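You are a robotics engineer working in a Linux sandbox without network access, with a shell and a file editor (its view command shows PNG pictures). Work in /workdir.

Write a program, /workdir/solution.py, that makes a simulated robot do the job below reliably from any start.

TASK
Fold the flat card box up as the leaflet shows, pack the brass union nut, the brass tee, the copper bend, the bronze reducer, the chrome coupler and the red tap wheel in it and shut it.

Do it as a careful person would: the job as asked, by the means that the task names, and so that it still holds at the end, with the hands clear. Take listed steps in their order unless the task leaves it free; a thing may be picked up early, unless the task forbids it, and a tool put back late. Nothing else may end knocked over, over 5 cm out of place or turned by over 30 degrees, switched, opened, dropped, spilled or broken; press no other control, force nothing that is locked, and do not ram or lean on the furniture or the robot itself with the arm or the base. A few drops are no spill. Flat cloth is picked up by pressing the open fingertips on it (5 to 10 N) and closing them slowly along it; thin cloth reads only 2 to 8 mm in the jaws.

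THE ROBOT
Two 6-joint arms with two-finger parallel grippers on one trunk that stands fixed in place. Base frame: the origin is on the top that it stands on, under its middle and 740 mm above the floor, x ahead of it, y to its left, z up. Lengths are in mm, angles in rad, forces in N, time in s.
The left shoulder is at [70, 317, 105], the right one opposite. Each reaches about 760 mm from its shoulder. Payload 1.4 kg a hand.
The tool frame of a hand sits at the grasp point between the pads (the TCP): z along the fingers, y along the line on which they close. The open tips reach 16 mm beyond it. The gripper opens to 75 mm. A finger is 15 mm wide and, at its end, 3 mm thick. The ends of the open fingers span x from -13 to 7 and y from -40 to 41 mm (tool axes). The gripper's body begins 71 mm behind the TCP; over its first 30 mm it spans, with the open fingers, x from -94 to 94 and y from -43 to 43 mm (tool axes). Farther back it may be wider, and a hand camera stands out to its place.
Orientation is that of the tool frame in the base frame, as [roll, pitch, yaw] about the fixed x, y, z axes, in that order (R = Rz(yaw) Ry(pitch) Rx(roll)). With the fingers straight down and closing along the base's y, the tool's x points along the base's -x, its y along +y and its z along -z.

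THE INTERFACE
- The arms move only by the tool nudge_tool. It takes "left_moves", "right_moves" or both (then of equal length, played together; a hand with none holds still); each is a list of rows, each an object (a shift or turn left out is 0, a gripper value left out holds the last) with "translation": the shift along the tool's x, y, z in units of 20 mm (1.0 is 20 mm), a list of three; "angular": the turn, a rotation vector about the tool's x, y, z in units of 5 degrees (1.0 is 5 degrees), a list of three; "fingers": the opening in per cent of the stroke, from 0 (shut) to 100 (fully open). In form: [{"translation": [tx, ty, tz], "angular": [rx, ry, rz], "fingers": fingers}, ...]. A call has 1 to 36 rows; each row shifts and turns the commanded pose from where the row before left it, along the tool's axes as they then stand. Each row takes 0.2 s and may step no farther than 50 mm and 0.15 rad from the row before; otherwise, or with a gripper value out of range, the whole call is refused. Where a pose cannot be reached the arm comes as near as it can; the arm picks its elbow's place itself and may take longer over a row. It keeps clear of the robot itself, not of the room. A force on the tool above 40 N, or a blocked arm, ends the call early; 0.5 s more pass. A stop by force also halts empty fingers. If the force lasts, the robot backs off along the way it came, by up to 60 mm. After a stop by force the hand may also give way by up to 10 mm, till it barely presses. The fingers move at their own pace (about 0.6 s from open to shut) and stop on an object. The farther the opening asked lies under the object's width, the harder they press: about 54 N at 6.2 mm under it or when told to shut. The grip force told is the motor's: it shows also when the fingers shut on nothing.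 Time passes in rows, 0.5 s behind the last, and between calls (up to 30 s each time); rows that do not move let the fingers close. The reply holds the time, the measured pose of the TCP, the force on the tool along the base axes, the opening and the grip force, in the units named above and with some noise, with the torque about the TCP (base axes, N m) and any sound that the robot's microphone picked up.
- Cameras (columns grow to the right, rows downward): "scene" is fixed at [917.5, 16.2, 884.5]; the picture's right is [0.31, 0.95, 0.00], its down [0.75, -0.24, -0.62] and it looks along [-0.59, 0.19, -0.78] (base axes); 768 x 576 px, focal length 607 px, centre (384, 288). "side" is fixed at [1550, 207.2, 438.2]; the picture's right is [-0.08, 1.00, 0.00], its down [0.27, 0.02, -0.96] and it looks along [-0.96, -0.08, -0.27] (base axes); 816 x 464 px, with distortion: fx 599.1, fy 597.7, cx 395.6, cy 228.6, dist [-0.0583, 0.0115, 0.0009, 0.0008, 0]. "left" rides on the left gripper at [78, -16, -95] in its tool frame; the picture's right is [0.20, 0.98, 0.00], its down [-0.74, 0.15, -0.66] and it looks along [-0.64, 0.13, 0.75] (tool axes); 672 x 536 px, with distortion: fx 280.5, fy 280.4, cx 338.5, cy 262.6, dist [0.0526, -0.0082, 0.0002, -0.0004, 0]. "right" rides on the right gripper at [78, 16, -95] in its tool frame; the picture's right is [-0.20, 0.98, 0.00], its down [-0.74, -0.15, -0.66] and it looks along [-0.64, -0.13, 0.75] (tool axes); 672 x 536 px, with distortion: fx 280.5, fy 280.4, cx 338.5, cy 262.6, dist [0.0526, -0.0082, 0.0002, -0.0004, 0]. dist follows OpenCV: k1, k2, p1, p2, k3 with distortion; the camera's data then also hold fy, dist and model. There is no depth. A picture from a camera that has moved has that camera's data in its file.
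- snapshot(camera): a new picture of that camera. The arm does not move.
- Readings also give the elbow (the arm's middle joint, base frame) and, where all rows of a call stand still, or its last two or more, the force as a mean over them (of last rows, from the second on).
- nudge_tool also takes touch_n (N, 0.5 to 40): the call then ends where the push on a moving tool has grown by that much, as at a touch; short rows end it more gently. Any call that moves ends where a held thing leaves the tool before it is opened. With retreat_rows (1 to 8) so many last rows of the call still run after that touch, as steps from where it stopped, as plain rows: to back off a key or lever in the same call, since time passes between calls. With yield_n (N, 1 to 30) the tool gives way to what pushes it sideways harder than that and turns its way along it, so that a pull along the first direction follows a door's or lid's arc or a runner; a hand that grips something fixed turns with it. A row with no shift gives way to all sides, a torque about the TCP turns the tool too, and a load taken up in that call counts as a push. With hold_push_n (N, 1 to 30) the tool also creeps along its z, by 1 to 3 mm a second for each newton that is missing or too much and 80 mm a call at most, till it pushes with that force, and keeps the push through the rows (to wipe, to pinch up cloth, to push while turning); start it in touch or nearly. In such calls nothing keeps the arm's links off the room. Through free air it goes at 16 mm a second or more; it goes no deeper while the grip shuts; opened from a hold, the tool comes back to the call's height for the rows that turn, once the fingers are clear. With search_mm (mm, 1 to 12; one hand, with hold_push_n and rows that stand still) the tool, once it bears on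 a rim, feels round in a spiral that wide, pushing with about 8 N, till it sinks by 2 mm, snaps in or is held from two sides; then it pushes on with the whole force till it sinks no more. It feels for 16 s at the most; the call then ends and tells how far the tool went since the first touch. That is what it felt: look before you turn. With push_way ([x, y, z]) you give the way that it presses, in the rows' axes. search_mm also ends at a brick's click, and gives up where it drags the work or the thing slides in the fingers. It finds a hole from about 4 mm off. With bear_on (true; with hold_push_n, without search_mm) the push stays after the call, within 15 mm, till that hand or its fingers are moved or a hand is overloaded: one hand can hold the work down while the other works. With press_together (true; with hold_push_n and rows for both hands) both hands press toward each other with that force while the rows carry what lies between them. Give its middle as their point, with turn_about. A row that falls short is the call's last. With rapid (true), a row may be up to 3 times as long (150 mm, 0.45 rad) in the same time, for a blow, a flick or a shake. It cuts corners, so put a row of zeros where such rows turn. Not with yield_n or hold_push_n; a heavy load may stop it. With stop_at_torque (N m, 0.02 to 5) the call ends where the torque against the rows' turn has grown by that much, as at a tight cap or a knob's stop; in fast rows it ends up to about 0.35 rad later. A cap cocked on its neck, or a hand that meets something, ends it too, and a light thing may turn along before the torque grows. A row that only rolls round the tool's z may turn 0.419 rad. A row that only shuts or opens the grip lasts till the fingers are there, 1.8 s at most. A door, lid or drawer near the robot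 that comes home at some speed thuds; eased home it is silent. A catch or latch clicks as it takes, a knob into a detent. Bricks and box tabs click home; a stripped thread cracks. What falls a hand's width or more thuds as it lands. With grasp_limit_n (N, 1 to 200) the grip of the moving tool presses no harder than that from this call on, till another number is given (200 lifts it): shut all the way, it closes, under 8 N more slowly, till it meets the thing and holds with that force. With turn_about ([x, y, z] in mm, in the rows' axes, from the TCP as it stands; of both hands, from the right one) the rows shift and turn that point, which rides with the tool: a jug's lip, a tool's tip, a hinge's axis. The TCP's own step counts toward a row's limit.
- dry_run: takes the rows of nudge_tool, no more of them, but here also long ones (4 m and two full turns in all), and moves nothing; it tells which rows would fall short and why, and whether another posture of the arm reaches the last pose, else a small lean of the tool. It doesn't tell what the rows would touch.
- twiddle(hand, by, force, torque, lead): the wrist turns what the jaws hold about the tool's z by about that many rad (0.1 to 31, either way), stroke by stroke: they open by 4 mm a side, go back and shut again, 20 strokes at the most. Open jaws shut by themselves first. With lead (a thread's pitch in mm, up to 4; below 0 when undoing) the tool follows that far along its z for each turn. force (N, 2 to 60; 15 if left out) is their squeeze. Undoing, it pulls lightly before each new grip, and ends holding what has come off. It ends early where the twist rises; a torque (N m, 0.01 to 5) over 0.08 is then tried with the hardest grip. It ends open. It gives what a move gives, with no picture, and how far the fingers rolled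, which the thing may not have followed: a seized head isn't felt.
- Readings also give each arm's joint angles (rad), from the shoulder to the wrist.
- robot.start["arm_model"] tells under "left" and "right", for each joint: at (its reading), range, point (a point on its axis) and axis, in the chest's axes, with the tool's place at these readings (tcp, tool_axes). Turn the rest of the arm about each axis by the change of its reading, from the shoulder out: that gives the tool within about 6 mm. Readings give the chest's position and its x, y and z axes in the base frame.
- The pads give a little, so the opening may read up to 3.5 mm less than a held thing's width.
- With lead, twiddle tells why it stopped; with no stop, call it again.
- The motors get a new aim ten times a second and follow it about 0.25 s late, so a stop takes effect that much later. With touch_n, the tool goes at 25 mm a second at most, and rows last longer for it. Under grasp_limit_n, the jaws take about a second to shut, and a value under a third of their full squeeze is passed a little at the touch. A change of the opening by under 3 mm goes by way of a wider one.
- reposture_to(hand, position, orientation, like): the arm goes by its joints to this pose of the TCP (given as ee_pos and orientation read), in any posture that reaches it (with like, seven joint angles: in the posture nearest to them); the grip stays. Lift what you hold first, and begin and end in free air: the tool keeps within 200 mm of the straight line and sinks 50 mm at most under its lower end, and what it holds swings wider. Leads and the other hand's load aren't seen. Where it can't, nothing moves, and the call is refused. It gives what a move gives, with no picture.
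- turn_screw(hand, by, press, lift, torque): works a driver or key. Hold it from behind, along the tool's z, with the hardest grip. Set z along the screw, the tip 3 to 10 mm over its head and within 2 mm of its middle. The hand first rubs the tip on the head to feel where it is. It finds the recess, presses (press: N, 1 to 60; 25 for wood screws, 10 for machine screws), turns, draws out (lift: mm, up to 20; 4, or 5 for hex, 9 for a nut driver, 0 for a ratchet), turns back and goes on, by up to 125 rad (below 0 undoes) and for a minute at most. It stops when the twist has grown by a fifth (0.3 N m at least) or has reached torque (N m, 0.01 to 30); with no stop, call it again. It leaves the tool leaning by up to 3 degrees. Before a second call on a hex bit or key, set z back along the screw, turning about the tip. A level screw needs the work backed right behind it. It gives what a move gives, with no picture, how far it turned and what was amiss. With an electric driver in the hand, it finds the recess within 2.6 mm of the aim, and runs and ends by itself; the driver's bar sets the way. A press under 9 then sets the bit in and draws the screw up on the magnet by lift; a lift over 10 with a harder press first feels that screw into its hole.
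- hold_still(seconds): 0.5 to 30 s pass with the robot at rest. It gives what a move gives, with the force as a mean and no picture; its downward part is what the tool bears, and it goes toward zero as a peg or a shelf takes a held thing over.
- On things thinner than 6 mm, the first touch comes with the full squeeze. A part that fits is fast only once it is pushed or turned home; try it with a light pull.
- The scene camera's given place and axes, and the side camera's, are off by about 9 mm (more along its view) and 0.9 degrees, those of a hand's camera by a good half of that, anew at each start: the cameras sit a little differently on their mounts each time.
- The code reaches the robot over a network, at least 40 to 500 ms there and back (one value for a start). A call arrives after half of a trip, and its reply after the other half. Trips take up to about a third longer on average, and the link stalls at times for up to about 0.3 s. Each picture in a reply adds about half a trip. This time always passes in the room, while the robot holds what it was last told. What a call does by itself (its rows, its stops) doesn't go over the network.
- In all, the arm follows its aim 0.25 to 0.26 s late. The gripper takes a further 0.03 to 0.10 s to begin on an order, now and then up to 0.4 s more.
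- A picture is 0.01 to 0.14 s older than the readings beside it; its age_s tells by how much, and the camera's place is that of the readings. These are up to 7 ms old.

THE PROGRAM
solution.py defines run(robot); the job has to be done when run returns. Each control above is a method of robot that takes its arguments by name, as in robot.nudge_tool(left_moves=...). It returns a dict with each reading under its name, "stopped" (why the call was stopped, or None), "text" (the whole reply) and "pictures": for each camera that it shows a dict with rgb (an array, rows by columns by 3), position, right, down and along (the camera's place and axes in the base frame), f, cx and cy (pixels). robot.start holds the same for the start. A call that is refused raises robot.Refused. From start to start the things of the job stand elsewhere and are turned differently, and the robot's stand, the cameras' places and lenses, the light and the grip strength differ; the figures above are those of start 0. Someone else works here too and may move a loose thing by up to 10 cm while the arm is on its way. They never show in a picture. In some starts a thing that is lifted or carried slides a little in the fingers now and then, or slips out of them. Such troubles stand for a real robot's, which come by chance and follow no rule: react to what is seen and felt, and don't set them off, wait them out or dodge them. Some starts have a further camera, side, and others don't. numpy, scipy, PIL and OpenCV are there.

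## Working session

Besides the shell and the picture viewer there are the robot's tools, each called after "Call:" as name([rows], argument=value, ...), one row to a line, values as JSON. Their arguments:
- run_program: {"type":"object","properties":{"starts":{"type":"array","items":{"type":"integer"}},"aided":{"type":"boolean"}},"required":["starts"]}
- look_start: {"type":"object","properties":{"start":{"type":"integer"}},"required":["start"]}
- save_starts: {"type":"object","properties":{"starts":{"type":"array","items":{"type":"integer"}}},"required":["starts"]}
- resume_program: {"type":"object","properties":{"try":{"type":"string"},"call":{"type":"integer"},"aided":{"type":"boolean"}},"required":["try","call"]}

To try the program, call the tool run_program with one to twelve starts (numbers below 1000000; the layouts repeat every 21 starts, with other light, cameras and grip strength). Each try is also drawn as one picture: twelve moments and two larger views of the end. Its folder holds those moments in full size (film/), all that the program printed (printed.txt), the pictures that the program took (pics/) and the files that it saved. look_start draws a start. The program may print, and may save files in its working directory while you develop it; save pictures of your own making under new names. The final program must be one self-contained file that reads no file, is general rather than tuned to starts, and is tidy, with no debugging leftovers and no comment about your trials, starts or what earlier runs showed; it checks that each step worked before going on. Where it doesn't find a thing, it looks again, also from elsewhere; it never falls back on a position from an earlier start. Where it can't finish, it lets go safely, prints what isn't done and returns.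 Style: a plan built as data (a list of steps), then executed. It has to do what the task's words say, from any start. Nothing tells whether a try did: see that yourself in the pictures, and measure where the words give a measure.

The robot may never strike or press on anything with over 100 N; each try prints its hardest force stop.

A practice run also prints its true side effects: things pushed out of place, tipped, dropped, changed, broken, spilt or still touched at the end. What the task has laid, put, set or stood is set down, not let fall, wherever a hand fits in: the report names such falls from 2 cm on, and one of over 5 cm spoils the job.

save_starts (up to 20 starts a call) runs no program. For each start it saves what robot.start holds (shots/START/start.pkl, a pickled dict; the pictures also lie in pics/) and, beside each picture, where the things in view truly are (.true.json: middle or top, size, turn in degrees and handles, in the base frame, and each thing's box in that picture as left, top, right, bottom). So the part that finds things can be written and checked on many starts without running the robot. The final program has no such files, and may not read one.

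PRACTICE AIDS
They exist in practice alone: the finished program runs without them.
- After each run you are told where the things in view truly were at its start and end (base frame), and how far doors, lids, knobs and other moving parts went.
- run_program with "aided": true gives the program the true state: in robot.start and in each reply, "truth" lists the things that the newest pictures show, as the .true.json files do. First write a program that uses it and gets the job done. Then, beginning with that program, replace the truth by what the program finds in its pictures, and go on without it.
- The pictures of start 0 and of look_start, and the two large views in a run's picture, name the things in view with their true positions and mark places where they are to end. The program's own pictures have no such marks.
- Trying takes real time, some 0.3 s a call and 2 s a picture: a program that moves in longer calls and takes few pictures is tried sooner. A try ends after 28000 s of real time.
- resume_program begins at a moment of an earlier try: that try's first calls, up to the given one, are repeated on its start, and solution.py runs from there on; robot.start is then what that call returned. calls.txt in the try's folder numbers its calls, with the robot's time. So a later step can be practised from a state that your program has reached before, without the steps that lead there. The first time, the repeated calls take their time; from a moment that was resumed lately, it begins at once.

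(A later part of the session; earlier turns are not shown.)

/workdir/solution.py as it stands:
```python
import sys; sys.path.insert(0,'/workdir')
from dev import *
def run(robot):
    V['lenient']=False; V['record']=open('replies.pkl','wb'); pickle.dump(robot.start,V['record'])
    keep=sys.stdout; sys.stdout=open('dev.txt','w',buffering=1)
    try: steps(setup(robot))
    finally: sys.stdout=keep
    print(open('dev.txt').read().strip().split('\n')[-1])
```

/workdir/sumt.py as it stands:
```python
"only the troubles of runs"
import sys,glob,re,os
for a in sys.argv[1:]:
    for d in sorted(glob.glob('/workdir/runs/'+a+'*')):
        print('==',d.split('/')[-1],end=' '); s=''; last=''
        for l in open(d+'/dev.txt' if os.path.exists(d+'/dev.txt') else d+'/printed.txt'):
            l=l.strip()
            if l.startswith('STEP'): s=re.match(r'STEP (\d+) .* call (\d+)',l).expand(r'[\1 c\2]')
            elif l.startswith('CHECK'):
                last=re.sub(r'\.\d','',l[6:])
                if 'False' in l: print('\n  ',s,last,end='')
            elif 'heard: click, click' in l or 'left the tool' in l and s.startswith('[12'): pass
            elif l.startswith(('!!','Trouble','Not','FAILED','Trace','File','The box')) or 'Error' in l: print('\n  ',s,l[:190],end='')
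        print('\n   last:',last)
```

Call:
run_program(starts=[4032,4033,4037,4043,4044,4045,4047,4050,4051], aided=true)

```text
start 4032: the program ran to its end; ended at 884 s after 484 calls; force stops 0; side effects: none; picture: runs/094_start4032/film.png
truly, at the start (base frame, mm): flat card box middle [255.0, 144.0, 2.0], turned 40.0 degrees; brass union nut middle [527.0, 415.0, 12.0], turned -96.0 degrees; flat card box inside top [254.0, 145.0, 3.0], turned 40.0 degrees; brass tee middle [520.0, 353.0, 14.0], turned -96.0 degrees; copper bend middle [514.0, 283.0, 13.0], turned -96.0 degrees; bronze reducer middle [597.0, 408.0, 14.0], turned -96.0 degrees; chrome coupler middle [591.0, 346.0, 14.0], turned -96.0 degrees; red tap wheel middle [585.0, 284.0, 13.0], turned -96.0 degrees; pink t-shirt middle [361.0, 523.0, 35.0], its own corners (two of the hem, then the upper outer ends) [[415.0, 462.0, 2.0], [349.0, 503.0, 1.0], [419.0, 604.0, 1.0], [353.0, 428.0, 3.0]], the middle of its top edge [334.0, 625.0, 2.0], 17% lying open; flat card box right lid wing middle [223.0, 353.0, 2.0], turned to 0.0 degrees (shut 90.0, open 0.0); flat card box lid flap middle [89.0, 344.0, 2.0], turned to 0.0 degrees (shut 90.0, open 0.0); flat card box lid middle [141.0, 281.0, 2.0], turned to -0.0 degrees (shut 90.0, open 0.0); flat card box right back ear middle [289.0, 290.0, 2.0], turned to 0.0 degrees (shut 90.0, open 0.0); flat card box inner wall middle [346.0, 34.0, 2.0], turned to 0.0 degrees (shut 90.0, open 0.0); flat card box back wall middle [197.0, 214.0, 2.0], turned to -0.0 degrees (shut 90.0, open 0.0); flat card box left front ear middle [224.0, -5.0, 2.0], turned to -0.0 degrees (shut 90.0, open 0.0)
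truly, at the end (base frame, mm): flat card box middle [254.0, -9.0, 2.0], turned 1.0 degrees; brass union nut middle [201.0, 19.0, 11.0], turned 152.0 degrees; flat card box inside top [254.0, -7.0, 3.0], turned 1.0 degrees; brass tee middle [252.0, 14.0, 13.0], turned 177.0 degrees; copper bend middle [305.0, 10.0, 12.0], turned 177.0 degrees; bronze reducer middle [201.0, -27.0, 13.0], turned 151.0 degrees; chrome coupler middle [252.0, -29.0, 13.0], turned -179.0 degrees; red tap wheel middle [302.0, -32.0, 12.0], turned 166.0 degrees; pink t-shirt middle [361.0, 523.0, 35.0], its own corners (two of the hem, then the upper outer ends) [[415.0, 462.0, 2.0], [349.0, 503.0, 1.0], [419.0, 604.0, 1.0], [353.0, 428.0, 3.0]], the middle of its top edge [334.0, 625.0, 2.0], 17% lying open; fittings tray middle [559.0, 349.0, 6.0], turned -96.0 degrees; flat card box right back ear middle [325.0, 56.0, 24.0], turned to 94.4 degrees (shut 90.0, open 0.0); flat card box right front ear middle [323.0, -74.0, 24.0], turned to 89.6 degrees (shut 90.0, open 0.0); flat card box wall top middle [256.0, -75.0, 47.0], turned to 87.7 degrees (shut 90.0, open 0.0); flat card box back wall middle [253.0, 61.0, 24.0], turned to 88.0 degrees (shut 90.0, open 0.0); flat card box front wall middle [256.0, -78.0, 24.0], turned to 89.3 degrees (shut 90.0, open 0.0); flat card box inner wall middle [255.0, -71.0, 25.0], turned to 91.4 degrees (shut 90.0, open 0.0)
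truly, parts that move: flat card box right lid wing turns from 90 (shut) to 0 (open) degrees: 0 at the start, 0 to 169.3 on the way, 95.4 at the end; flat card box lid flap turns from 90 (shut) to 0 (open) degrees: 0 at the start, 0 to 108.2 on the way, 84.8 at the end; flat card box lid turns from 90 (shut) to 0 (open) degrees: -0 at the start, -2 to 94.9 on the way, 94.9 at the end; flat card box right back ear turns from 90 (shut) to 0 (open) degrees: 0 at the start, -1.4 to 172 on the way, 94.4 at the end; flat card box inner wall turns from 90 (shut) to 0 (open) degrees: 0 at the start, 0 to 108.4 on the way, 91.4 at the end; flat card box back wall turns from 90 (shut) to 0 (open) degrees: -0 at the start, -1.6 to 90.8 on the way, 88 at the end; flat card box left front ear turns from 90 (shut) to 0 (open) degrees: -0 at the start, -15.2 to 148.9 on the way, 89.6 at the end; flat card box wall top turns from 90 (shut) to 0 (open) degrees: -0 at the start, -0 to 100.1 on the way, 87.7 at the end
END 33 call 484 t 884 real 1435 mem 626

start 4033: the program ran to its end; ended at 843 s after 494 calls; force stops 0; side effects: none; picture: runs/094_start4033/film.png
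truly, at the start (base frame, mm): flat card box middle [272.0, 98.0, 2.0], turned 25.0 degrees; brass union nut middle [571.0, 439.0, 12.0], turned -113.0 degrees; flat card box inside top [271.0, 99.0, 3.0], turned 25.0 degrees; brass tee middle [546.0, 382.0, 14.0], turned -113.0 degrees; copper bend middle [520.0, 317.0, 13.0], turned -113.0 degrees; bronze reducer middle [636.0, 412.0, 14.0], turned -113.0 degrees; chrome coupler middle [612.0, 354.0, 14.0], turned -113.0 degrees; red tap wheel middle [588.0, 297.0, 13.0], turned -113.0 degrees; pink t-shirt middle [361.0, 522.0, 35.0], its own corners (two of the hem, then the upper outer ends) [[415.0, 462.0, 2.0], [349.0, 503.0, 1.0], [419.0, 604.0, 1.0], [353.0, 428.0, 3.0]], the middle of its top edge [334.0, 625.0, 2.0], 17% lying open; flat card box lid flap middle [161.0, 333.0, 2.0], turned to 0.0 degrees (shut 90.0, open 0.0); flat card box inner wall middle [333.0, -32.0, 2.0], turned to 0.0 degrees (shut 90.0, open 0.0); flat card box wall top middle [322.0, -9.0, 2.0], turned to -0.0 degrees (shut 90.0, open 0.0); flat card box right lid wing middle [293.0, 308.0, 2.0], turned to 0.0 degrees (shut 90.0, open 0.0); flat card box left front ear middle [205.0, -38.0, 2.0], turned to -0.0 degrees (shut 90.0, open 0.0); flat card box front wall middle [311.0, 15.0, 2.0], turned to -0.0 degrees (shut 90.0, open 0.0); flat card box lid middle [196.0, 259.0, 2.0], turned to -0.0 degrees (shut 90.0, open 0.0)
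truly, at the end (base frame, mm): flat card box middle [269.0, 5.0, 2.0], turned 1.0 degrees; brass union nut middle [215.0, 30.0, 11.0], turned 131.0 degrees; flat card box inside top [269.0, 7.0, 3.0], turned 1.0 degrees; brass tee middle [265.0, 34.0, 13.0], turned 92.0 degrees; copper bend middle [321.0, 21.0, 12.0], turned 176.0 degrees; bronze reducer middle [216.0, -15.0, 13.0], turned 152.0 degrees; chrome coupler middle [268.0, -14.0, 13.0], turned 180.0 degrees; red tap wheel middle [318.0, -15.0, 12.0], turned 153.0 degrees; pink t-shirt middle [361.0, 522.0, 35.0], its own corners (two of the hem, then the upper outer ends) [[415.0, 462.0, 2.0], [349.0, 503.0, 1.0], [419.0, 604.0, 1.0], [353.0, 428.0, 3.0]], the middle of its top edge [334.0, 625.0, 2.0], 17% lying open; fittings tray middle [583.0, 367.0, 6.0], turned -113.0 degrees; flat card box right back ear middle [339.0, 72.0, 24.0], turned to 91.8 degrees (shut 90.0, open 0.0); flat card box back wall middle [268.0, 75.0, 24.0], turned to 87.7 degrees (shut 90.0, open 0.0); flat card box wall top middle [271.0, -61.0, 47.0], turned to 88.4 degrees (shut 90.0, open 0.0); flat card box right front ear middle [339.0, -59.0, 24.0], turned to 89.6 degrees (shut 90.0, open 0.0); flat card box left back ear middle [197.0, 69.0, 24.0], turned to 91.5 degrees (shut 90.0, open 0.0); flat card box front wall middle [271.0, -64.0, 24.0], turned to 89.4 degrees (shut 90.0, open 0.0)
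truly, parts that move: flat card box lid flap turns from 90 (shut) to 0 (open) degrees: 0 at the start, 0 to 108.9 on the way, 82.9 at the end; flat card box inner wall turns from 90 (shut) to 0 (open) degrees: 0 at the start, 0 to 110.3 on the way, 92 at the end; flat card box wall top turns from 90 (shut) to 0 (open) degrees: -0 at the start, -0 to 98.2 on the way, 88.4 at the end; flat card box right lid wing turns from 90 (shut) to 0 (open) degrees: 0 at the start, 0 to 168.4 on the way, 94.5 at the end; flat card box left front ear turns from 90 (shut) to 0 (open) degrees: -0 at the start, -5.8 to 147.5 on the way, 89.6 at the end; flat card box front wall turns from 90 (shut) to 0 (open) degrees: -0 at the start, -0.8 to 92.1 on the way, 89.4 at the end; flat card box lid turns from 90 (shut) to 0 (open) degrees: -0 at the start, -1.4 to 95.2 on the way, 95.2 at the end; flat card box right front ear turns from 90 (shut) to 0 (open) degrees: -0 at the start, -0.9 to 149.2 on the way, 89.6 at the end
END 33 call 494 t 843 real 1353 mem 639

start 4037: the program ran to its end; ended at 881 s after 480 calls; force stops 0; side effects: none; picture: runs/094_start4037/film.png
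truly, at the start (base frame, mm): flat card box middle [237.0, 87.0, 2.0], turned 55.0 degrees; brass union nut middle [442.0, 268.0, 12.0], turned -14.0 degrees; flat card box inside top [235.0, 88.0, 3.0], turned 55.0 degrees; brass tee middle [502.0, 252.0, 14.0], turned -14.0 degrees; copper bend middle [570.0, 237.0, 13.0], turned -14.0 degrees; bronze reducer middle [459.0, 336.0, 14.0], turned -14.0 degrees; chrome coupler middle [519.0, 321.0, 14.0], turned -14.0 degrees; red tap wheel middle [579.0, 307.0, 13.0], turned -14.0 degrees; pink t-shirt middle [323.0, 489.0, 34.0], its own corners (two of the hem, then the upper outer ends) [[380.0, 427.0, 2.0], [313.0, 468.0, 1.0], [384.0, 568.0, 1.0], [317.0, 393.0, 3.0]], the middle of its top edge [298.0, 589.0, 2.0], 17% lying open; flat card box left front ear middle [246.0, -65.0, 2.0], turned to -0.0 degrees (shut 90.0, open 0.0); flat card box inner wall middle [354.0, 5.0, 2.0], turned to 0.0 degrees (shut 90.0, open 0.0); flat card box wall top middle [333.0, 19.0, 2.0], turned to -0.0 degrees (shut 90.0, open 0.0); flat card box right lid wing middle [150.0, 280.0, 2.0], turned to 0.0 degrees (shut 90.0, open 0.0); flat card box front wall middle [312.0, 34.0, 2.0], turned to -0.0 degrees (shut 90.0, open 0.0); flat card box left side middle [168.0, -11.0, 2.0], turned to 0.0 degrees (shut 90.0, open 0.0); flat card box right back ear middle [230.0, 236.0, 2.0], turned to 0.0 degrees (shut 90.0, open 0.0)
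truly, at the end (base frame, mm): flat card box middle [269.0, 2.0, 2.0], turned 1.0 degrees; brass union nut middle [216.0, 23.0, 11.0], turned -116.0 degrees; flat card box inside top [269.0, 3.0, 3.0], turned 1.0 degrees; brass tee middle [265.0, 28.0, 13.0], turned -89.0 degrees; copper bend middle [318.0, 21.0, 12.0], turned -86.0 degrees; bronze reducer middle [215.0, -16.0, 13.0], turned -120.0 degrees; chrome coupler middle [267.0, -26.0, 13.0], turned -91.0 degrees; red tap wheel middle [319.0, -22.0, 12.0], turned -114.0 degrees; pink t-shirt middle [323.0, 489.0, 34.0], its own corners (two of the hem, then the upper outer ends) [[380.0, 427.0, 2.0], [313.0, 468.0, 1.0], [384.0, 568.0, 1.0], [317.0, 393.0, 3.0]], the middle of its top edge [298.0, 589.0, 2.0], 17% lying open; fittings tray middle [513.0, 287.0, 6.0], turned -13.0 degrees; flat card box right back ear middle [338.0, 66.0, 24.0], turned to 98.1 degrees (shut 90.0, open 0.0); flat card box back wall middle [267.0, 71.0, 24.0], turned to 88.5 degrees (shut 90.0, open 0.0); flat card box wall top middle [270.0, -64.0, 47.0], turned to 86.0 degrees (shut 90.0, open 0.0); flat card box right front ear middle [338.0, -63.0, 24.0], turned to 89.6 degrees (shut 90.0, open 0.0); flat card box front wall middle [270.0, -68.0, 24.0], turned to 89.4 degrees (shut 90.0, open 0.0); flat card box left back ear middle [196.0, 62.0, 24.0], turned to 98.1 degrees (shut 90.0, open 0.0)
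truly, parts that move: flat card box left front ear turns from 90 (shut) to 0 (open) degrees: -0 at the start, -10 to 149.2 on the way, 89.6 at the end; flat card box inner wall turns from 90 (shut) to 0 (open) degrees: 0 at the start, 0 to 110 on the way, 93.1 at the end; flat card box wall top turns from 90 (shut) to 0 (open) degrees: -0 at the start, -0 to 97.7 on the way, 86 at the end; flat card box right lid wing turns from 90 (shut) to 0 (open) degrees: 0 at the start, 0 to 168.3 on the way, 95.1 at the end; flat card box front wall turns from 90 (shut) to 0 (open) degrees: -0 at the start, -0.5 to 92.1 on the way, 89.4 at the end; flat card box left side turns from 90 (shut) to 0 (open) degrees: 0 at the start, 0 to 139.2 on the way, 89.1 at the end; flat card box right back ear turns from 90 (shut) to 0 (open) degrees: 0 at the start, -1.3 to 172 on the way, 98.1 at the end; flat card box right side turns from 90 (shut) to 0 (open) degrees: 0 at the start, 0 to 134.9 on the way, 89.1 at the end
END 33 call 480 t 881 real 1373 mem 642

start 4043: the program ran to its end; ended at 849 s after 489 calls; force stops 0; side effects: none; picture: runs/094_start4043/film.png
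truly, at the start (base frame, mm): flat card box middle [245.0, 71.0, 2.0], turned 38.0 degrees; brass union nut middle [503.0, 412.0, 12.0], turned -74.0 degrees; flat card box inside top [243.0, 72.0, 3.0], turned 38.0 degrees; brass tee middle [518.0, 352.0, 14.0], turned -74.0 degrees; copper bend middle [538.0, 285.0, 13.0], turned -75.0 degrees; bronze reducer middle [570.0, 431.0, 14.0], turned -74.0 degrees; chrome coupler middle [587.0, 371.0, 14.0], turned -74.0 degrees; red tap wheel middle [604.0, 311.0, 13.0], turned -74.0 degrees; pink t-shirt middle [322.0, 491.0, 33.0], its own corners (two of the hem, then the upper outer ends) [[380.0, 426.0, 2.0], [313.0, 468.0, 1.0], [384.0, 568.0, 1.0], [317.0, 393.0, 3.0]], the middle of its top edge [299.0, 590.0, 2.0], 17% lying open; flat card box inner wall middle [332.0, -43.0, 2.0], turned to 0.0 degrees (shut 90.0, open 0.0); flat card box wall top middle [317.0, -22.0, 2.0], turned to -0.0 degrees (shut 90.0, open 0.0); flat card box left front ear middle [208.0, -77.0, 2.0], turned to -0.0 degrees (shut 90.0, open 0.0); flat card box front wall middle [301.0, -2.0, 2.0], turned to -0.0 degrees (shut 90.0, open 0.0); flat card box right lid wing middle [220.0, 280.0, 2.0], turned to 0.0 degrees (shut 90.0, open 0.0); flat card box right front ear middle [396.0, 69.0, 2.0], turned to -0.0 degrees (shut 90.0, open 0.0); flat card box lid flap middle [85.0, 276.0, 2.0], turned to 0.0 degrees (shut 90.0, open 0.0)
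truly, at the end (base frame, mm): flat card box middle [256.0, -5.0, 2.0], turned 1.0 degrees; brass union nut middle [203.0, 19.0, 11.0], turned 154.0 degrees; flat card box inside top [256.0, -3.0, 3.0], turned 1.0 degrees; brass tee middle [252.0, 17.0, 13.0], turned -179.0 degrees; copper bend middle [305.0, 14.0, 12.0], turned 178.0 degrees; bronze reducer middle [202.0, -18.0, 13.0], turned 175.0 degrees; chrome coupler middle [255.0, -29.0, 13.0], turned -178.0 degrees; red tap wheel middle [305.0, -25.0, 12.0], turned -163.0 degrees; pink t-shirt middle [322.0, 491.0, 33.0], its own corners (two of the hem, then the upper outer ends) [[380.0, 426.0, 2.0], [313.0, 468.0, 1.0], [384.0, 568.0, 1.0], [317.0, 393.0, 3.0]], the middle of its top edge [299.0, 590.0, 2.0], 17% lying open; fittings tray middle [559.0, 357.0, 6.0], turned -74.0 degrees; flat card box right back ear middle [326.0, 62.0, 24.0], turned to 92.1 degrees (shut 90.0, open 0.0); flat card box back wall middle [254.0, 65.0, 24.0], turned to 87.8 degrees (shut 90.0, open 0.0); flat card box wall top middle [258.0, -71.0, 47.0], turned to 89.0 degrees (shut 90.0, open 0.0); flat card box right front ear middle [326.0, -69.0, 24.0], turned to 89.6 degrees (shut 90.0, open 0.0); flat card box front wall middle [258.0, -74.0, 24.0], turned to 89.4 degrees (shut 90.0, open 0.0); flat card box inner wall middle [258.0, -68.0, 25.0], turned to 91.5 degrees (shut 90.0, open 0.0)
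truly, parts that move: flat card box inner wall turns from 90 (shut) to 0 (open) degrees: 0 at the start, 0 to 110 on the way, 91.5 at the end; flat card box wall top turns from 90 (shut) to 0 (open) degrees: -0 at the start, -0 to 98 on the way, 89 at the end; flat card box left front ear turns from 90 (shut) to 0 (open) degrees: -0 at the start, -9 to 148.2 on the way, 89.6 at the end; flat card box front wall turns from 90 (shut) to 0 (open) degrees: -0 at the start, -0.5 to 91.5 on the way, 89.4 at the end; flat card box right lid wing turns from 90 (shut) to 0 (open) degrees: 0 at the start, 0 to 169.8 on the way, 95.3 at the end; flat card box right front ear turns from 90 (shut) to 0 (open) degrees: -0 at the start, -3.4 to 148.6 on the way, 89.6 at the end; flat card box lid flap turns from 90 (shut) to 0 (open) degrees: 0 at the start, 0 to 104.5 on the way, 83 at the end; flat card box left side turns from 90 (shut) to 0 (open) degrees: 0 at the start, 0 to 138.8 on the way, 89.2 at the end
END 33 call 489 t 849 real 1358 mem 638

start 4044: the program ran to its end; ended at 865 s after 494 calls; force stops 0; side effects: none; picture: runs/094_start4044/film.png
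truly, at the start (base frame, mm): flat card box middle [245.0, 79.0, 2.0], turned 12.0 degrees; brass union nut middle [471.0, 332.0, 12.0], turned -20.0 degrees; flat card box inside top [245.0, 81.0, 3.0], turned 12.0 degrees; brass tee middle [529.0, 310.0, 14.0], turned -20.0 degrees; copper bend middle [596.0, 287.0, 13.0], turned -20.0 degrees; bronze reducer middle [495.0, 398.0, 14.0], turned -20.0 degrees; chrome coupler middle [554.0, 377.0, 14.0], turned -20.0 degrees; red tap wheel middle [612.0, 356.0, 13.0], turned -20.0 degrees; pink t-shirt middle [325.0, 488.0, 35.0], its own corners (two of the hem, then the upper outer ends) [[380.0, 427.0, 2.0], [313.0, 468.0, 1.0], [384.0, 568.0, 1.0], [317.0, 393.0, 3.0]], the middle of its top edge [298.0, 589.0, 2.0], 17% lying open; flat card box inner wall middle [276.0, -61.0, 2.0], turned to 0.0 degrees (shut 90.0, open 0.0); flat card box lid flap middle [190.0, 333.0, 2.0], turned to 0.0 degrees (shut 90.0, open 0.0); flat card box wall top middle [271.0, -36.0, 2.0], turned to -0.0 degrees (shut 90.0, open 0.0); flat card box right front ear middle [382.0, 12.0, 2.0], turned to -0.0 degrees (shut 90.0, open 0.0); flat card box front wall middle [265.0, -11.0, 2.0], turned to -0.0 degrees (shut 90.0, open 0.0); flat card box left front ear middle [149.0, -39.0, 2.0], turned to -0.0 degrees (shut 90.0, open 0.0); flat card box right lid wing middle [313.0, 279.0, 2.0], turned to 0.0 degrees (shut 90.0, open 0.0)
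truly, at the end (base frame, mm): flat card box middle [263.0, -3.0, 2.0], turned 1.0 degrees; brass union nut middle [210.0, 21.0, 11.0], turned -149.0 degrees; flat card box inside top [263.0, -2.0, 3.0], turned 1.0 degrees; brass tee middle [262.0, 24.0, 13.0], turned -90.0 degrees; copper bend middle [312.0, 22.0, 12.0], turned -91.0 degrees; bronze reducer middle [209.0, -24.0, 13.0], turned -147.0 degrees; chrome coupler middle [262.0, -29.0, 13.0], turned -91.0 degrees; red tap wheel middle [314.0, -21.0, 12.0], turned -122.0 degrees; pink t-shirt middle [325.0, 488.0, 35.0], its own corners (two of the hem, then the upper outer ends) [[380.0, 427.0, 2.0], [313.0, 468.0, 1.0], [384.0, 568.0, 1.0], [317.0, 393.0, 3.0]], the middle of its top edge [298.0, 589.0, 2.0], 17% lying open; fittings tray middle [550.0, 334.0, 6.0], turned -19.0 degrees; flat card box right back ear middle [334.0, 61.0, 24.0], turned to 96.8 degrees (shut 90.0, open 0.0); flat card box back wall middle [262.0, 66.0, 24.0], turned to 88.3 degrees (shut 90.0, open 0.0); flat card box right front ear middle [333.0, -68.0, 24.0], turned to 89.6 degrees (shut 90.0, open 0.0); flat card box wall top middle [265.0, -69.0, 47.0], turned to 85.7 degrees (shut 90.0, open 0.0); flat card box front wall middle [265.0, -73.0, 24.0], turned to 89.4 degrees (shut 90.0, open 0.0); flat card box inner wall middle [265.0, -65.0, 25.0], turned to 93.4 degrees (shut 90.0, open 0.0)
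truly, parts that move: flat card box inner wall turns from 90 (shut) to 0 (open) degrees: 0 at the start, 0 to 110 on the way, 93.4 at the end; flat card box lid flap turns from 90 (shut) to 0 (open) degrees: 0 at the start, 0 to 106.5 on the way, 85.2 at the end; flat card box wall top turns from 90 (shut) to 0 (open) degrees: -0 at the start, -0 to 98.8 on the way, 85.7 at the end; flat card box right front ear turns from 90 (shut) to 0 (open) degrees: -0 at the start, -1.6 to 149.8 on the way, 89.6 at the end; flat card box front wall turns from 90 (shut) to 0 (open) degrees: -0 at the start, -0.4 to 91.9 on the way, 89.4 at the end; flat card box left front ear turns from 90 (shut) to 0 (open) degrees: -0 at the start, -7 to 147.3 on the way, 89.6 at the end; flat card box right lid wing turns from 90 (shut) to 0 (open) degrees: 0 at the start, 0 to 168 on the way, 94 at the end; flat card box right side turns from 90 (shut) to 0 (open) degrees: 0 at the start, 0 to 135.1 on the way, 89.1 at the end
END 33 call 494 t 865 real 1423 mem 618

start 4045: the program ran to its end; ended at 808 s after 485 calls; force stops 0; side effects: none; picture: runs/094_start4045/film.png
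truly, at the start (base frame, mm): flat card box middle [194.0, 74.0, 2.0], turned 33.0 degrees; brass union nut middle [387.0, 200.0, 12.0], turned -41.0 degrees; flat card box inside top [193.0, 75.0, 3.0], turned 33.0 degrees; brass tee middle [432.0, 158.0, 14.0], turned -41.0 degrees; copper bend middle [486.0, 113.0, 13.0], turned -41.0 degrees; bronze reducer middle [433.0, 253.0, 14.0], turned -41.0 degrees; chrome coupler middle [479.0, 212.0, 14.0], turned -41.0 degrees; red tap wheel middle [526.0, 171.0, 13.0], turned -41.0 degrees; fittings tray middle [458.0, 188.0, 6.0], turned -41.0 degrees; flat card box right back ear middle [243.0, 215.0, 2.0], turned to 0.0 degrees (shut 90.0, open 0.0); pink t-shirt middle [326.0, 487.0, 35.0], its own corners (two of the hem, then the upper outer ends) [[380.0, 427.0, 2.0], [313.0, 468.0, 1.0], [384.0, 568.0, 1.0], [317.0, 393.0, 3.0]], the middle of its top edge [298.0, 589.0, 2.0], 17% lying open; flat card box right side middle [294.0, 139.0, 2.0], turned to 0.0 degrees (shut 90.0, open 0.0); flat card box right lid wing middle [185.0, 285.0, 2.0], turned to 0.0 degrees (shut 90.0, open 0.0); flat card box right front ear middle [346.0, 61.0, 2.0], turned to -0.0 degrees (shut 90.0, open 0.0); flat card box inner wall middle [273.0, -46.0, 2.0], turned to 0.0 degrees (shut 90.0, open 0.0); flat card box back wall middle [144.0, 150.0, 2.0], turned to -0.0 degrees (shut 90.0, open 0.0)
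truly, at the end (base frame, mm): flat card box middle [258.0, -5.0, 2.0], turned 1.0 degrees; brass union nut middle [204.0, 23.0, 11.0], turned -130.0 degrees; flat card box inside top [258.0, -3.0, 3.0], turned 1.0 degrees; brass tee middle [258.0, 22.0, 13.0], turned -91.0 degrees; copper bend middle [307.0, 15.0, 12.0], turned -90.0 degrees; bronze reducer middle [204.0, -27.0, 13.0], turned -145.0 degrees; chrome coupler middle [255.0, -27.0, 13.0], turned -88.0 degrees; red tap wheel middle [306.0, -26.0, 12.0], turned -124.0 degrees; pink t-shirt middle [326.0, 487.0, 35.0], its own corners (two of the hem, then the upper outer ends) [[380.0, 427.0, 2.0], [313.0, 468.0, 1.0], [384.0, 568.0, 1.0], [317.0, 393.0, 3.0]], the middle of its top edge [298.0, 589.0, 2.0], 17% lying open; fittings tray middle [458.0, 187.0, 6.0], turned -41.0 degrees; flat card box right back ear middle [328.0, 61.0, 24.0], turned to 94.1 degrees (shut 90.0, open 0.0); flat card box back wall middle [257.0, 65.0, 24.0], turned to 88.0 degrees (shut 90.0, open 0.0); flat card box wall top middle [259.0, -71.0, 47.0], turned to 87.4 degrees (shut 90.0, open 0.0); flat card box right front ear middle [327.0, -69.0, 24.0], turned to 89.6 degrees (shut 90.0, open 0.0); flat card box front wall middle [259.0, -74.0, 24.0], turned to 89.3 degrees (shut 90.0, open 0.0); flat card box inner wall middle [259.0, -67.0, 25.0], turned to 91.7 degrees (shut 90.0, open 0.0)
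truly, parts that move: flat card box right back ear turns from 90 (shut) to 0 (open) degrees: 0 at the start, -1.3 to 172 on the way, 94.1 at the end; flat card box right side turns from 90 (shut) to 0 (open) degrees: 0 at the start, 0 to 135.4 on the way, 89.2 at the end; flat card box right lid wing turns from 90 (shut) to 0 (open) degrees: 0 at the start, 0 to 166.2 on the way, 93.3 at the end; flat card box right front ear turns from 90 (shut) to 0 (open) degrees: -0 at the start, -2.1 to 150.6 on the way, 89.6 at the end; flat card box inner wall turns from 90 (shut) to 0 (open) degrees: 0 at the start, 0 to 109.7 on the way, 91.7 at the end; flat card box back wall turns from 90 (shut) to 0 (open) degrees: -0 at the start, -4.4 to 90.8 on the way, 88 at the end; flat card box wall top turns from 90 (shut) to 0 (open) degrees: -0 at the start, -0 to 98.3 on the way, 87.4 at the end; flat card box lid turns from 90 (shut) to 0 (open) degrees: -0 at the start, -1.1 to 95 on the way, 95 at the end
END 33 call 485 t 808 real 1355 mem 616

start 4047: the program ran to its end; ended at 988 s after 504 calls; force stops 0; side effects: none; picture: runs/094_start4047/film.png
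truly, at the start (base frame, mm): flat card box middle [251.0, 98.0, 2.0], turned 67.0 degrees; brass union nut middle [539.0, 238.0, 12.0], turned 32.0 degrees; flat card box inside top [249.0, 98.0, 3.0], turned 67.0 degrees; brass tee middle [592.0, 269.0, 14.0], turned 32.0 degrees; copper bend middle [651.0, 308.0, 13.0], turned 32.0 degrees; bronze reducer middle [502.0, 297.0, 14.0], turned 32.0 degrees; chrome coupler middle [554.0, 330.0, 14.0], turned 32.0 degrees; red tap wheel middle [606.0, 363.0, 13.0], turned 32.0 degrees; pink t-shirt middle [323.0, 490.0, 33.0], its own corners (two of the hem, then the upper outer ends) [[380.0, 427.0, 2.0], [313.0, 468.0, 1.0], [384.0, 568.0, 1.0], [317.0, 393.0, 3.0]], the middle of its top edge [299.0, 590.0, 2.0], 17% lying open; flat card box right lid wing middle [126.0, 268.0, 2.0], turned to 0.0 degrees (shut 90.0, open 0.0); flat card box left front ear middle [292.0, -49.0, 2.0], turned to -0.0 degrees (shut 90.0, open 0.0); flat card box right back ear middle [212.0, 242.0, 2.0], turned to 0.0 degrees (shut 90.0, open 0.0); flat card box inner wall middle [383.0, 42.0, 2.0], turned to 0.0 degrees (shut 90.0, open 0.0); flat card box left side middle [205.0, -12.0, 2.0], turned to 0.0 degrees (shut 90.0, open 0.0); flat card box right side middle [297.0, 208.0, 2.0], turned to 0.0 degrees (shut 90.0, open 0.0); flat card box wall top middle [359.0, 52.0, 2.0], turned to -0.0 degrees (shut 90.0, open 0.0)
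truly, at the end (base frame, mm): flat card box middle [263.0, 7.0, 2.0], turned 1.0 degrees; brass union nut middle [212.0, 25.0, 11.0], turned -83.0 degrees; flat card box inside top [263.0, 8.0, 3.0], turned 1.0 degrees; brass tee middle [264.0, 32.0, 13.0], turned -89.0 degrees; copper bend middle [314.0, 28.0, 12.0], turned -89.0 degrees; bronze reducer middle [213.0, -26.0, 13.0], turned -91.0 degrees; chrome coupler middle [261.0, -20.0, 13.0], turned -88.0 degrees; red tap wheel middle [318.0, -16.0, 12.0], turned -74.0 degrees; pink t-shirt middle [323.0, 490.0, 33.0], its own corners (two of the hem, then the upper outer ends) [[380.0, 427.0, 2.0], [313.0, 468.0, 1.0], [384.0, 568.0, 1.0], [317.0, 393.0, 3.0]], the middle of its top edge [299.0, 590.0, 2.0], 17% lying open; fittings tray middle [572.0, 302.0, 6.0], turned 32.0 degrees; flat card box right back ear middle [334.0, 70.0, 24.0], turned to 97.9 degrees (shut 90.0, open 0.0); flat card box back wall middle [263.0, 76.0, 24.0], turned to 88.6 degrees (shut 90.0, open 0.0); flat card box right front ear middle [332.0, -58.0, 24.0], turned to 89.6 degrees (shut 90.0, open 0.0); flat card box wall top middle [264.0, -59.0, 47.0], turned to 88.0 degrees (shut 90.0, open 0.0); flat card box front wall middle [264.0, -63.0, 24.0], turned to 89.3 degrees (shut 90.0, open 0.0); flat card box left back ear middle [192.0, 68.0, 24.0], turned to 98.5 degrees (shut 90.0, open 0.0)
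truly, parts that move: flat card box right lid wing turns from 90 (shut) to 0 (open) degrees: 0 at the start, 0 to 169.4 on the way, 96.2 at the end; flat card box left front ear turns from 90 (shut) to 0 (open) degrees: -0 at the start, -1.9 to 149.7 on the way, 89.6 at the end; flat card box right back ear turns from 90 (shut) to 0 (open) degrees: 0 at the start, -0.8 to 172 on the way, 97.9 at the end; flat card box inner wall turns from 90 (shut) to 0 (open) degrees: 0 at the start, 0 to 109.7 on the way, 91 at the end; flat card box left side turns from 90 (shut) to 0 (open) degrees: 0 at the start, -0.1 to 135.2 on the way, 89.2 at the end; flat card box right side turns from 90 (shut) to 0 (open) degrees: 0 at the start, 0 to 134.6 on the way, 89.2 at the end; flat card box wall top turns from 90 (shut) to 0 (open) degrees: -0 at the start, -0 to 98.1 on the way, 88 at the end; flat card box front wall turns from 90 (shut) to 0 (open) degrees: -0 at the start, -0.6 to 92.3 on the way, 89.3 at the end
END 33 call 504 t 988 real 1522 mem 632

start 4050: the program ran to its end; ended at 816 s after 489 calls; force stops 0; side effects: none; picture: runs/094_start4050/film.png
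truly, at the start (base frame, mm): flat card box middle [220.0, 119.0, 2.0], turned 37.0 degrees; brass union nut middle [555.0, 228.0, 12.0], turned 120.0 degrees; flat card box inside top [219.0, 120.0, 3.0], turned 37.0 degrees; brass tee middle [525.0, 283.0, 14.0], turned 120.0 degrees; copper bend middle [489.0, 343.0, 13.0], turned 120.0 degrees; bronze reducer middle [494.0, 193.0, 14.0], turned 120.0 degrees; chrome coupler middle [463.0, 247.0, 14.0], turned 120.0 degrees; red tap wheel middle [432.0, 301.0, 13.0], turned 120.0 degrees; fittings tray middle [491.0, 263.0, 6.0], turned 120.0 degrees; flat card box right side middle [316.0, 190.0, 2.0], turned to 0.0 degrees (shut 90.0, open 0.0); flat card box right back ear middle [261.0, 263.0, 2.0], turned to 0.0 degrees (shut 90.0, open 0.0); flat card box right front ear middle [372.0, 114.0, 2.0], turned to -0.0 degrees (shut 90.0, open 0.0); flat card box right lid wing middle [199.0, 329.0, 2.0], turned to 0.0 degrees (shut 90.0, open 0.0); pink t-shirt middle [361.0, 522.0, 35.0], its own corners (two of the hem, then the upper outer ends) [[415.0, 462.0, 2.0], [349.0, 503.0, 1.0], [419.0, 604.0, 1.0], [353.0, 428.0, 3.0]], the middle of its top edge [334.0, 625.0, 2.0], 17% lying open; flat card box back wall middle [165.0, 193.0, 2.0], turned to -0.0 degrees (shut 90.0, open 0.0); flat card box front wall middle [275.0, 45.0, 2.0], turned to -0.0 degrees (shut 90.0, open 0.0)
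truly, at the end (base frame, mm): flat card box middle [259.0, -6.0, 2.0], turned 2.0 degrees; brass union nut middle [207.0, 20.0, 11.0], turned 31.0 degrees; flat card box inside top [259.0, -4.0, 3.0], turned 2.0 degrees; brass tee middle [257.0, 22.0, 13.0], turned -1.0 degrees; copper bend middle [309.0, 21.0, 12.0], turned 1.0 degrees; bronze reducer middle [207.0, -31.0, 13.0], turned 32.0 degrees; chrome coupler middle [259.0, -30.0, 13.0], turned 91.0 degrees; red tap wheel middle [309.0, -25.0, 12.0], turned 13.0 degrees; pink t-shirt middle [361.0, 522.0, 35.0], its own corners (two of the hem, then the upper outer ends) [[415.0, 462.0, 2.0], [349.0, 503.0, 1.0], [419.0, 604.0, 1.0], [353.0, 428.0, 3.0]], the middle of its top edge [334.0, 625.0, 2.0], 17% lying open; fittings tray middle [490.0, 263.0, 6.0], turned 120.0 degrees; flat card box right back ear middle [328.0, 61.0, 24.0], turned to 92.5 degrees (shut 90.0, open 0.0); flat card box right front ear middle [329.0, -70.0, 24.0], turned to 89.6 degrees (shut 90.0, open 0.0); flat card box wall top middle [261.0, -72.0, 47.0], turned to 87.4 degrees (shut 90.0, open 0.0); flat card box back wall middle [257.0, 64.0, 24.0], turned to 87.8 degrees (shut 90.0, open 0.0); flat card box front wall middle [261.0, -75.0, 24.0], turned to 89.3 degrees (shut 90.0, open 0.0); flat card box inner wall middle [260.0, -68.0, 25.0], turned to 91.7 degrees (shut 90.0, open 0.0)
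truly, parts that move: flat card box right side turns from 90 (shut) to 0 (open) degrees: 0 at the start, 0 to 135.2 on the way, 89.2 at the end; flat card box right back ear turns from 90 (shut) to 0 (open) degrees: 0 at the start, -1.3 to 172 on the way, 92.5 at the end; flat card box right front ear turns from 90 (shut) to 0 (open) degrees: -0 at the start, -1.9 to 151.3 on the way, 89.6 at the end; flat card box right lid wing turns from 90 (shut) to 0 (open) degrees: 0 at the start, 0 to 166 on the way, 92.7 at the end; flat card box back wall turns from 90 (shut) to 0 (open) degrees: -0 at the start, -3 to 90.8 on the way, 87.8 at the end; flat card box front wall turns from 90 (shut) to 0 (open) degrees: -0 at the start, -0.9 to 91.8 on the way, 89.3 at the end; flat card box inner wall turns from 90 (shut) to 0 (open) degrees: 0 at the start, 0 to 109.7 on the way, 91.7 at the end; flat card box lid turns from 90 (shut) to 0 (open) degrees: -0 at the start, -1.1 to 95.2 on the way, 95.2 at the end
END 33 call 489 t 816 real 1358 mem 630

start 4051: the program ran to its end; ended at 923 s after 494 calls; force stops 0; side effects: none; picture: runs/094_start4051/film.png
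truly, at the start (base frame, mm): flat card box middle [216.0, 87.0, 2.0], turned 30.0 degrees; brass union nut middle [535.0, 282.0, 12.0], turned 57.0 degrees; flat card box inside top [215.0, 89.0, 3.0], turned 30.0 degrees; brass tee middle [570.0, 333.0, 14.0], turned 57.0 degrees; copper bend middle [607.0, 393.0, 13.0], turned 57.0 degrees; bronze reducer middle [476.0, 320.0, 14.0], turned 57.0 degrees; chrome coupler middle [510.0, 372.0, 14.0], turned 57.0 degrees; red tap wheel middle [543.0, 424.0, 13.0], turned 57.0 degrees; pink t-shirt middle [325.0, 489.0, 34.0], its own corners (two of the hem, then the upper outer ends) [[380.0, 427.0, 2.0], [313.0, 468.0, 1.0], [384.0, 568.0, 1.0], [317.0, 393.0, 3.0]], the middle of its top edge [298.0, 589.0, 2.0], 17% lying open; flat card box inner wall middle [288.0, -36.0, 2.0], turned to 0.0 degrees (shut 90.0, open 0.0); flat card box wall top middle [276.0, -14.0, 2.0], turned to -0.0 degrees (shut 90.0, open 0.0); flat card box right lid wing middle [218.0, 298.0, 2.0], turned to 0.0 degrees (shut 90.0, open 0.0); flat card box lid flap middle [84.0, 312.0, 2.0], turned to 0.0 degrees (shut 90.0, open 0.0); flat card box front wall middle [262.0, 8.0, 2.0], turned to -0.0 degrees (shut 90.0, open 0.0); flat card box left front ear middle [161.0, -54.0, 2.0], turned to -0.0 degrees (shut 90.0, open 0.0); flat card box right front ear middle [366.0, 66.0, 2.0], turned to -0.0 degrees (shut 90.0, open 0.0)
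truly, at the end (base frame, mm): flat card box middle [264.0, 6.0, 2.0], turned 1.0 degrees; brass union nut middle [211.0, 28.0, 11.0], turned -44.0 degrees; flat card box inside top [264.0, 8.0, 3.0], turned 1.0 degrees; brass tee middle [261.0, 35.0, 13.0], turned -91.0 degrees; copper bend middle [312.0, 42.0, 12.0], turned 0.0 degrees; bronze reducer middle [210.0, -10.0, 13.0], turned -52.0 degrees; chrome coupler middle [263.0, -19.0, 13.0], turned -87.0 degrees; red tap wheel middle [312.0, -14.0, 12.0], turned -53.0 degrees; pink t-shirt middle [325.0, 489.0, 34.0], its own corners (two of the hem, then the upper outer ends) [[380.0, 427.0, 2.0], [313.0, 468.0, 1.0], [384.0, 568.0, 1.0], [317.0, 393.0, 3.0]], the middle of its top edge [298.0, 589.0, 2.0], 17% lying open; fittings tray middle [539.0, 350.0, 6.0], turned 57.0 degrees; flat card box right back ear middle [334.0, 70.0, 24.0], turned to 95.5 degrees (shut 90.0, open 0.0); flat card box back wall middle [263.0, 76.0, 24.0], turned to 88.2 degrees (shut 90.0, open 0.0); flat card box right front ear middle [333.0, -59.0, 24.0], turned to 89.6 degrees (shut 90.0, open 0.0); flat card box wall top middle [265.0, -60.0, 47.0], turned to 87.7 degrees (shut 90.0, open 0.0); flat card box left back ear middle [192.0, 68.0, 24.0], turned to 95.2 degrees (shut 90.0, open 0.0); flat card box front wall middle [265.0, -63.0, 24.0], turned to 89.3 degrees (shut 90.0, open 0.0)
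truly, parts that move: flat card box inner wall turns from 90 (shut) to 0 (open) degrees: 0 at the start, 0 to 108.4 on the way, 91.4 at the end; flat card box wall top turns from 90 (shut) to 0 (open) degrees: -0 at the start, -0 to 98.3 on the way, 87.7 at the end; flat card box right lid wing turns from 90 (shut) to 0 (open) degrees: 0 at the start, 0 to 168.2 on the way, 93.5 at the end; flat card box lid flap turns from 90 (shut) to 0 (open) degrees: 0 at the start, 0 to 107.7 on the way, 85 at the end; flat card box front wall turns from 90 (shut) to 0 (open) degrees: -0 at the start, -0.9 to 91.5 on the way, 89.3 at the end; flat card box left front ear turns from 90 (shut) to 0 (open) degrees: -0 at the start, -7.2 to 147.3 on the way, 89.6 at the end; flat card box right front ear turns from 90 (shut) to 0 (open) degrees: -0 at the start, -1.5 to 149.8 on the way, 89.6 at the end; flat card box right back ear turns from 90 (shut) to 0 (open) degrees: 0 at the start, -1.4 to 172 on the way, 95.5 at the end
END 33 call 494 t 923 real 1431 mem 640
```

```bash
cd /workdir; cp prog.py solution.py; cp prog.py prog_094.py; wc solution.py; python3 sumt.py 094 | head -80
```

```text
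 1958 11716 90755 solution.py
== 094_start4032 
   last: True bw 89/88 lid 92/94 f 88/84
== 094_start4033 
   last: True bw 89/87 lid 92/95 f 88/82
== 094_start4037 
   last: True bw 89/88 lid 92/94 f 88/85
== 094_start4043 
   last: True bw 89/87 lid 92/94 f 88/83
== 094_start4044 
   last: True bw 89/88 lid 92/94 f 88/85
== 094_start4045 
   last: True bw 89/88 lid 92/95 f 88/84
== 094_start4047 
   last: True bw 89/88 lid 92/94 f 88/85
== 094_start4050 
   last: True bw 89/87 lid 92/95 f 88/84
== 094_start4051 
   last: True bw 89/88 lid 92/94 f 88/85
```

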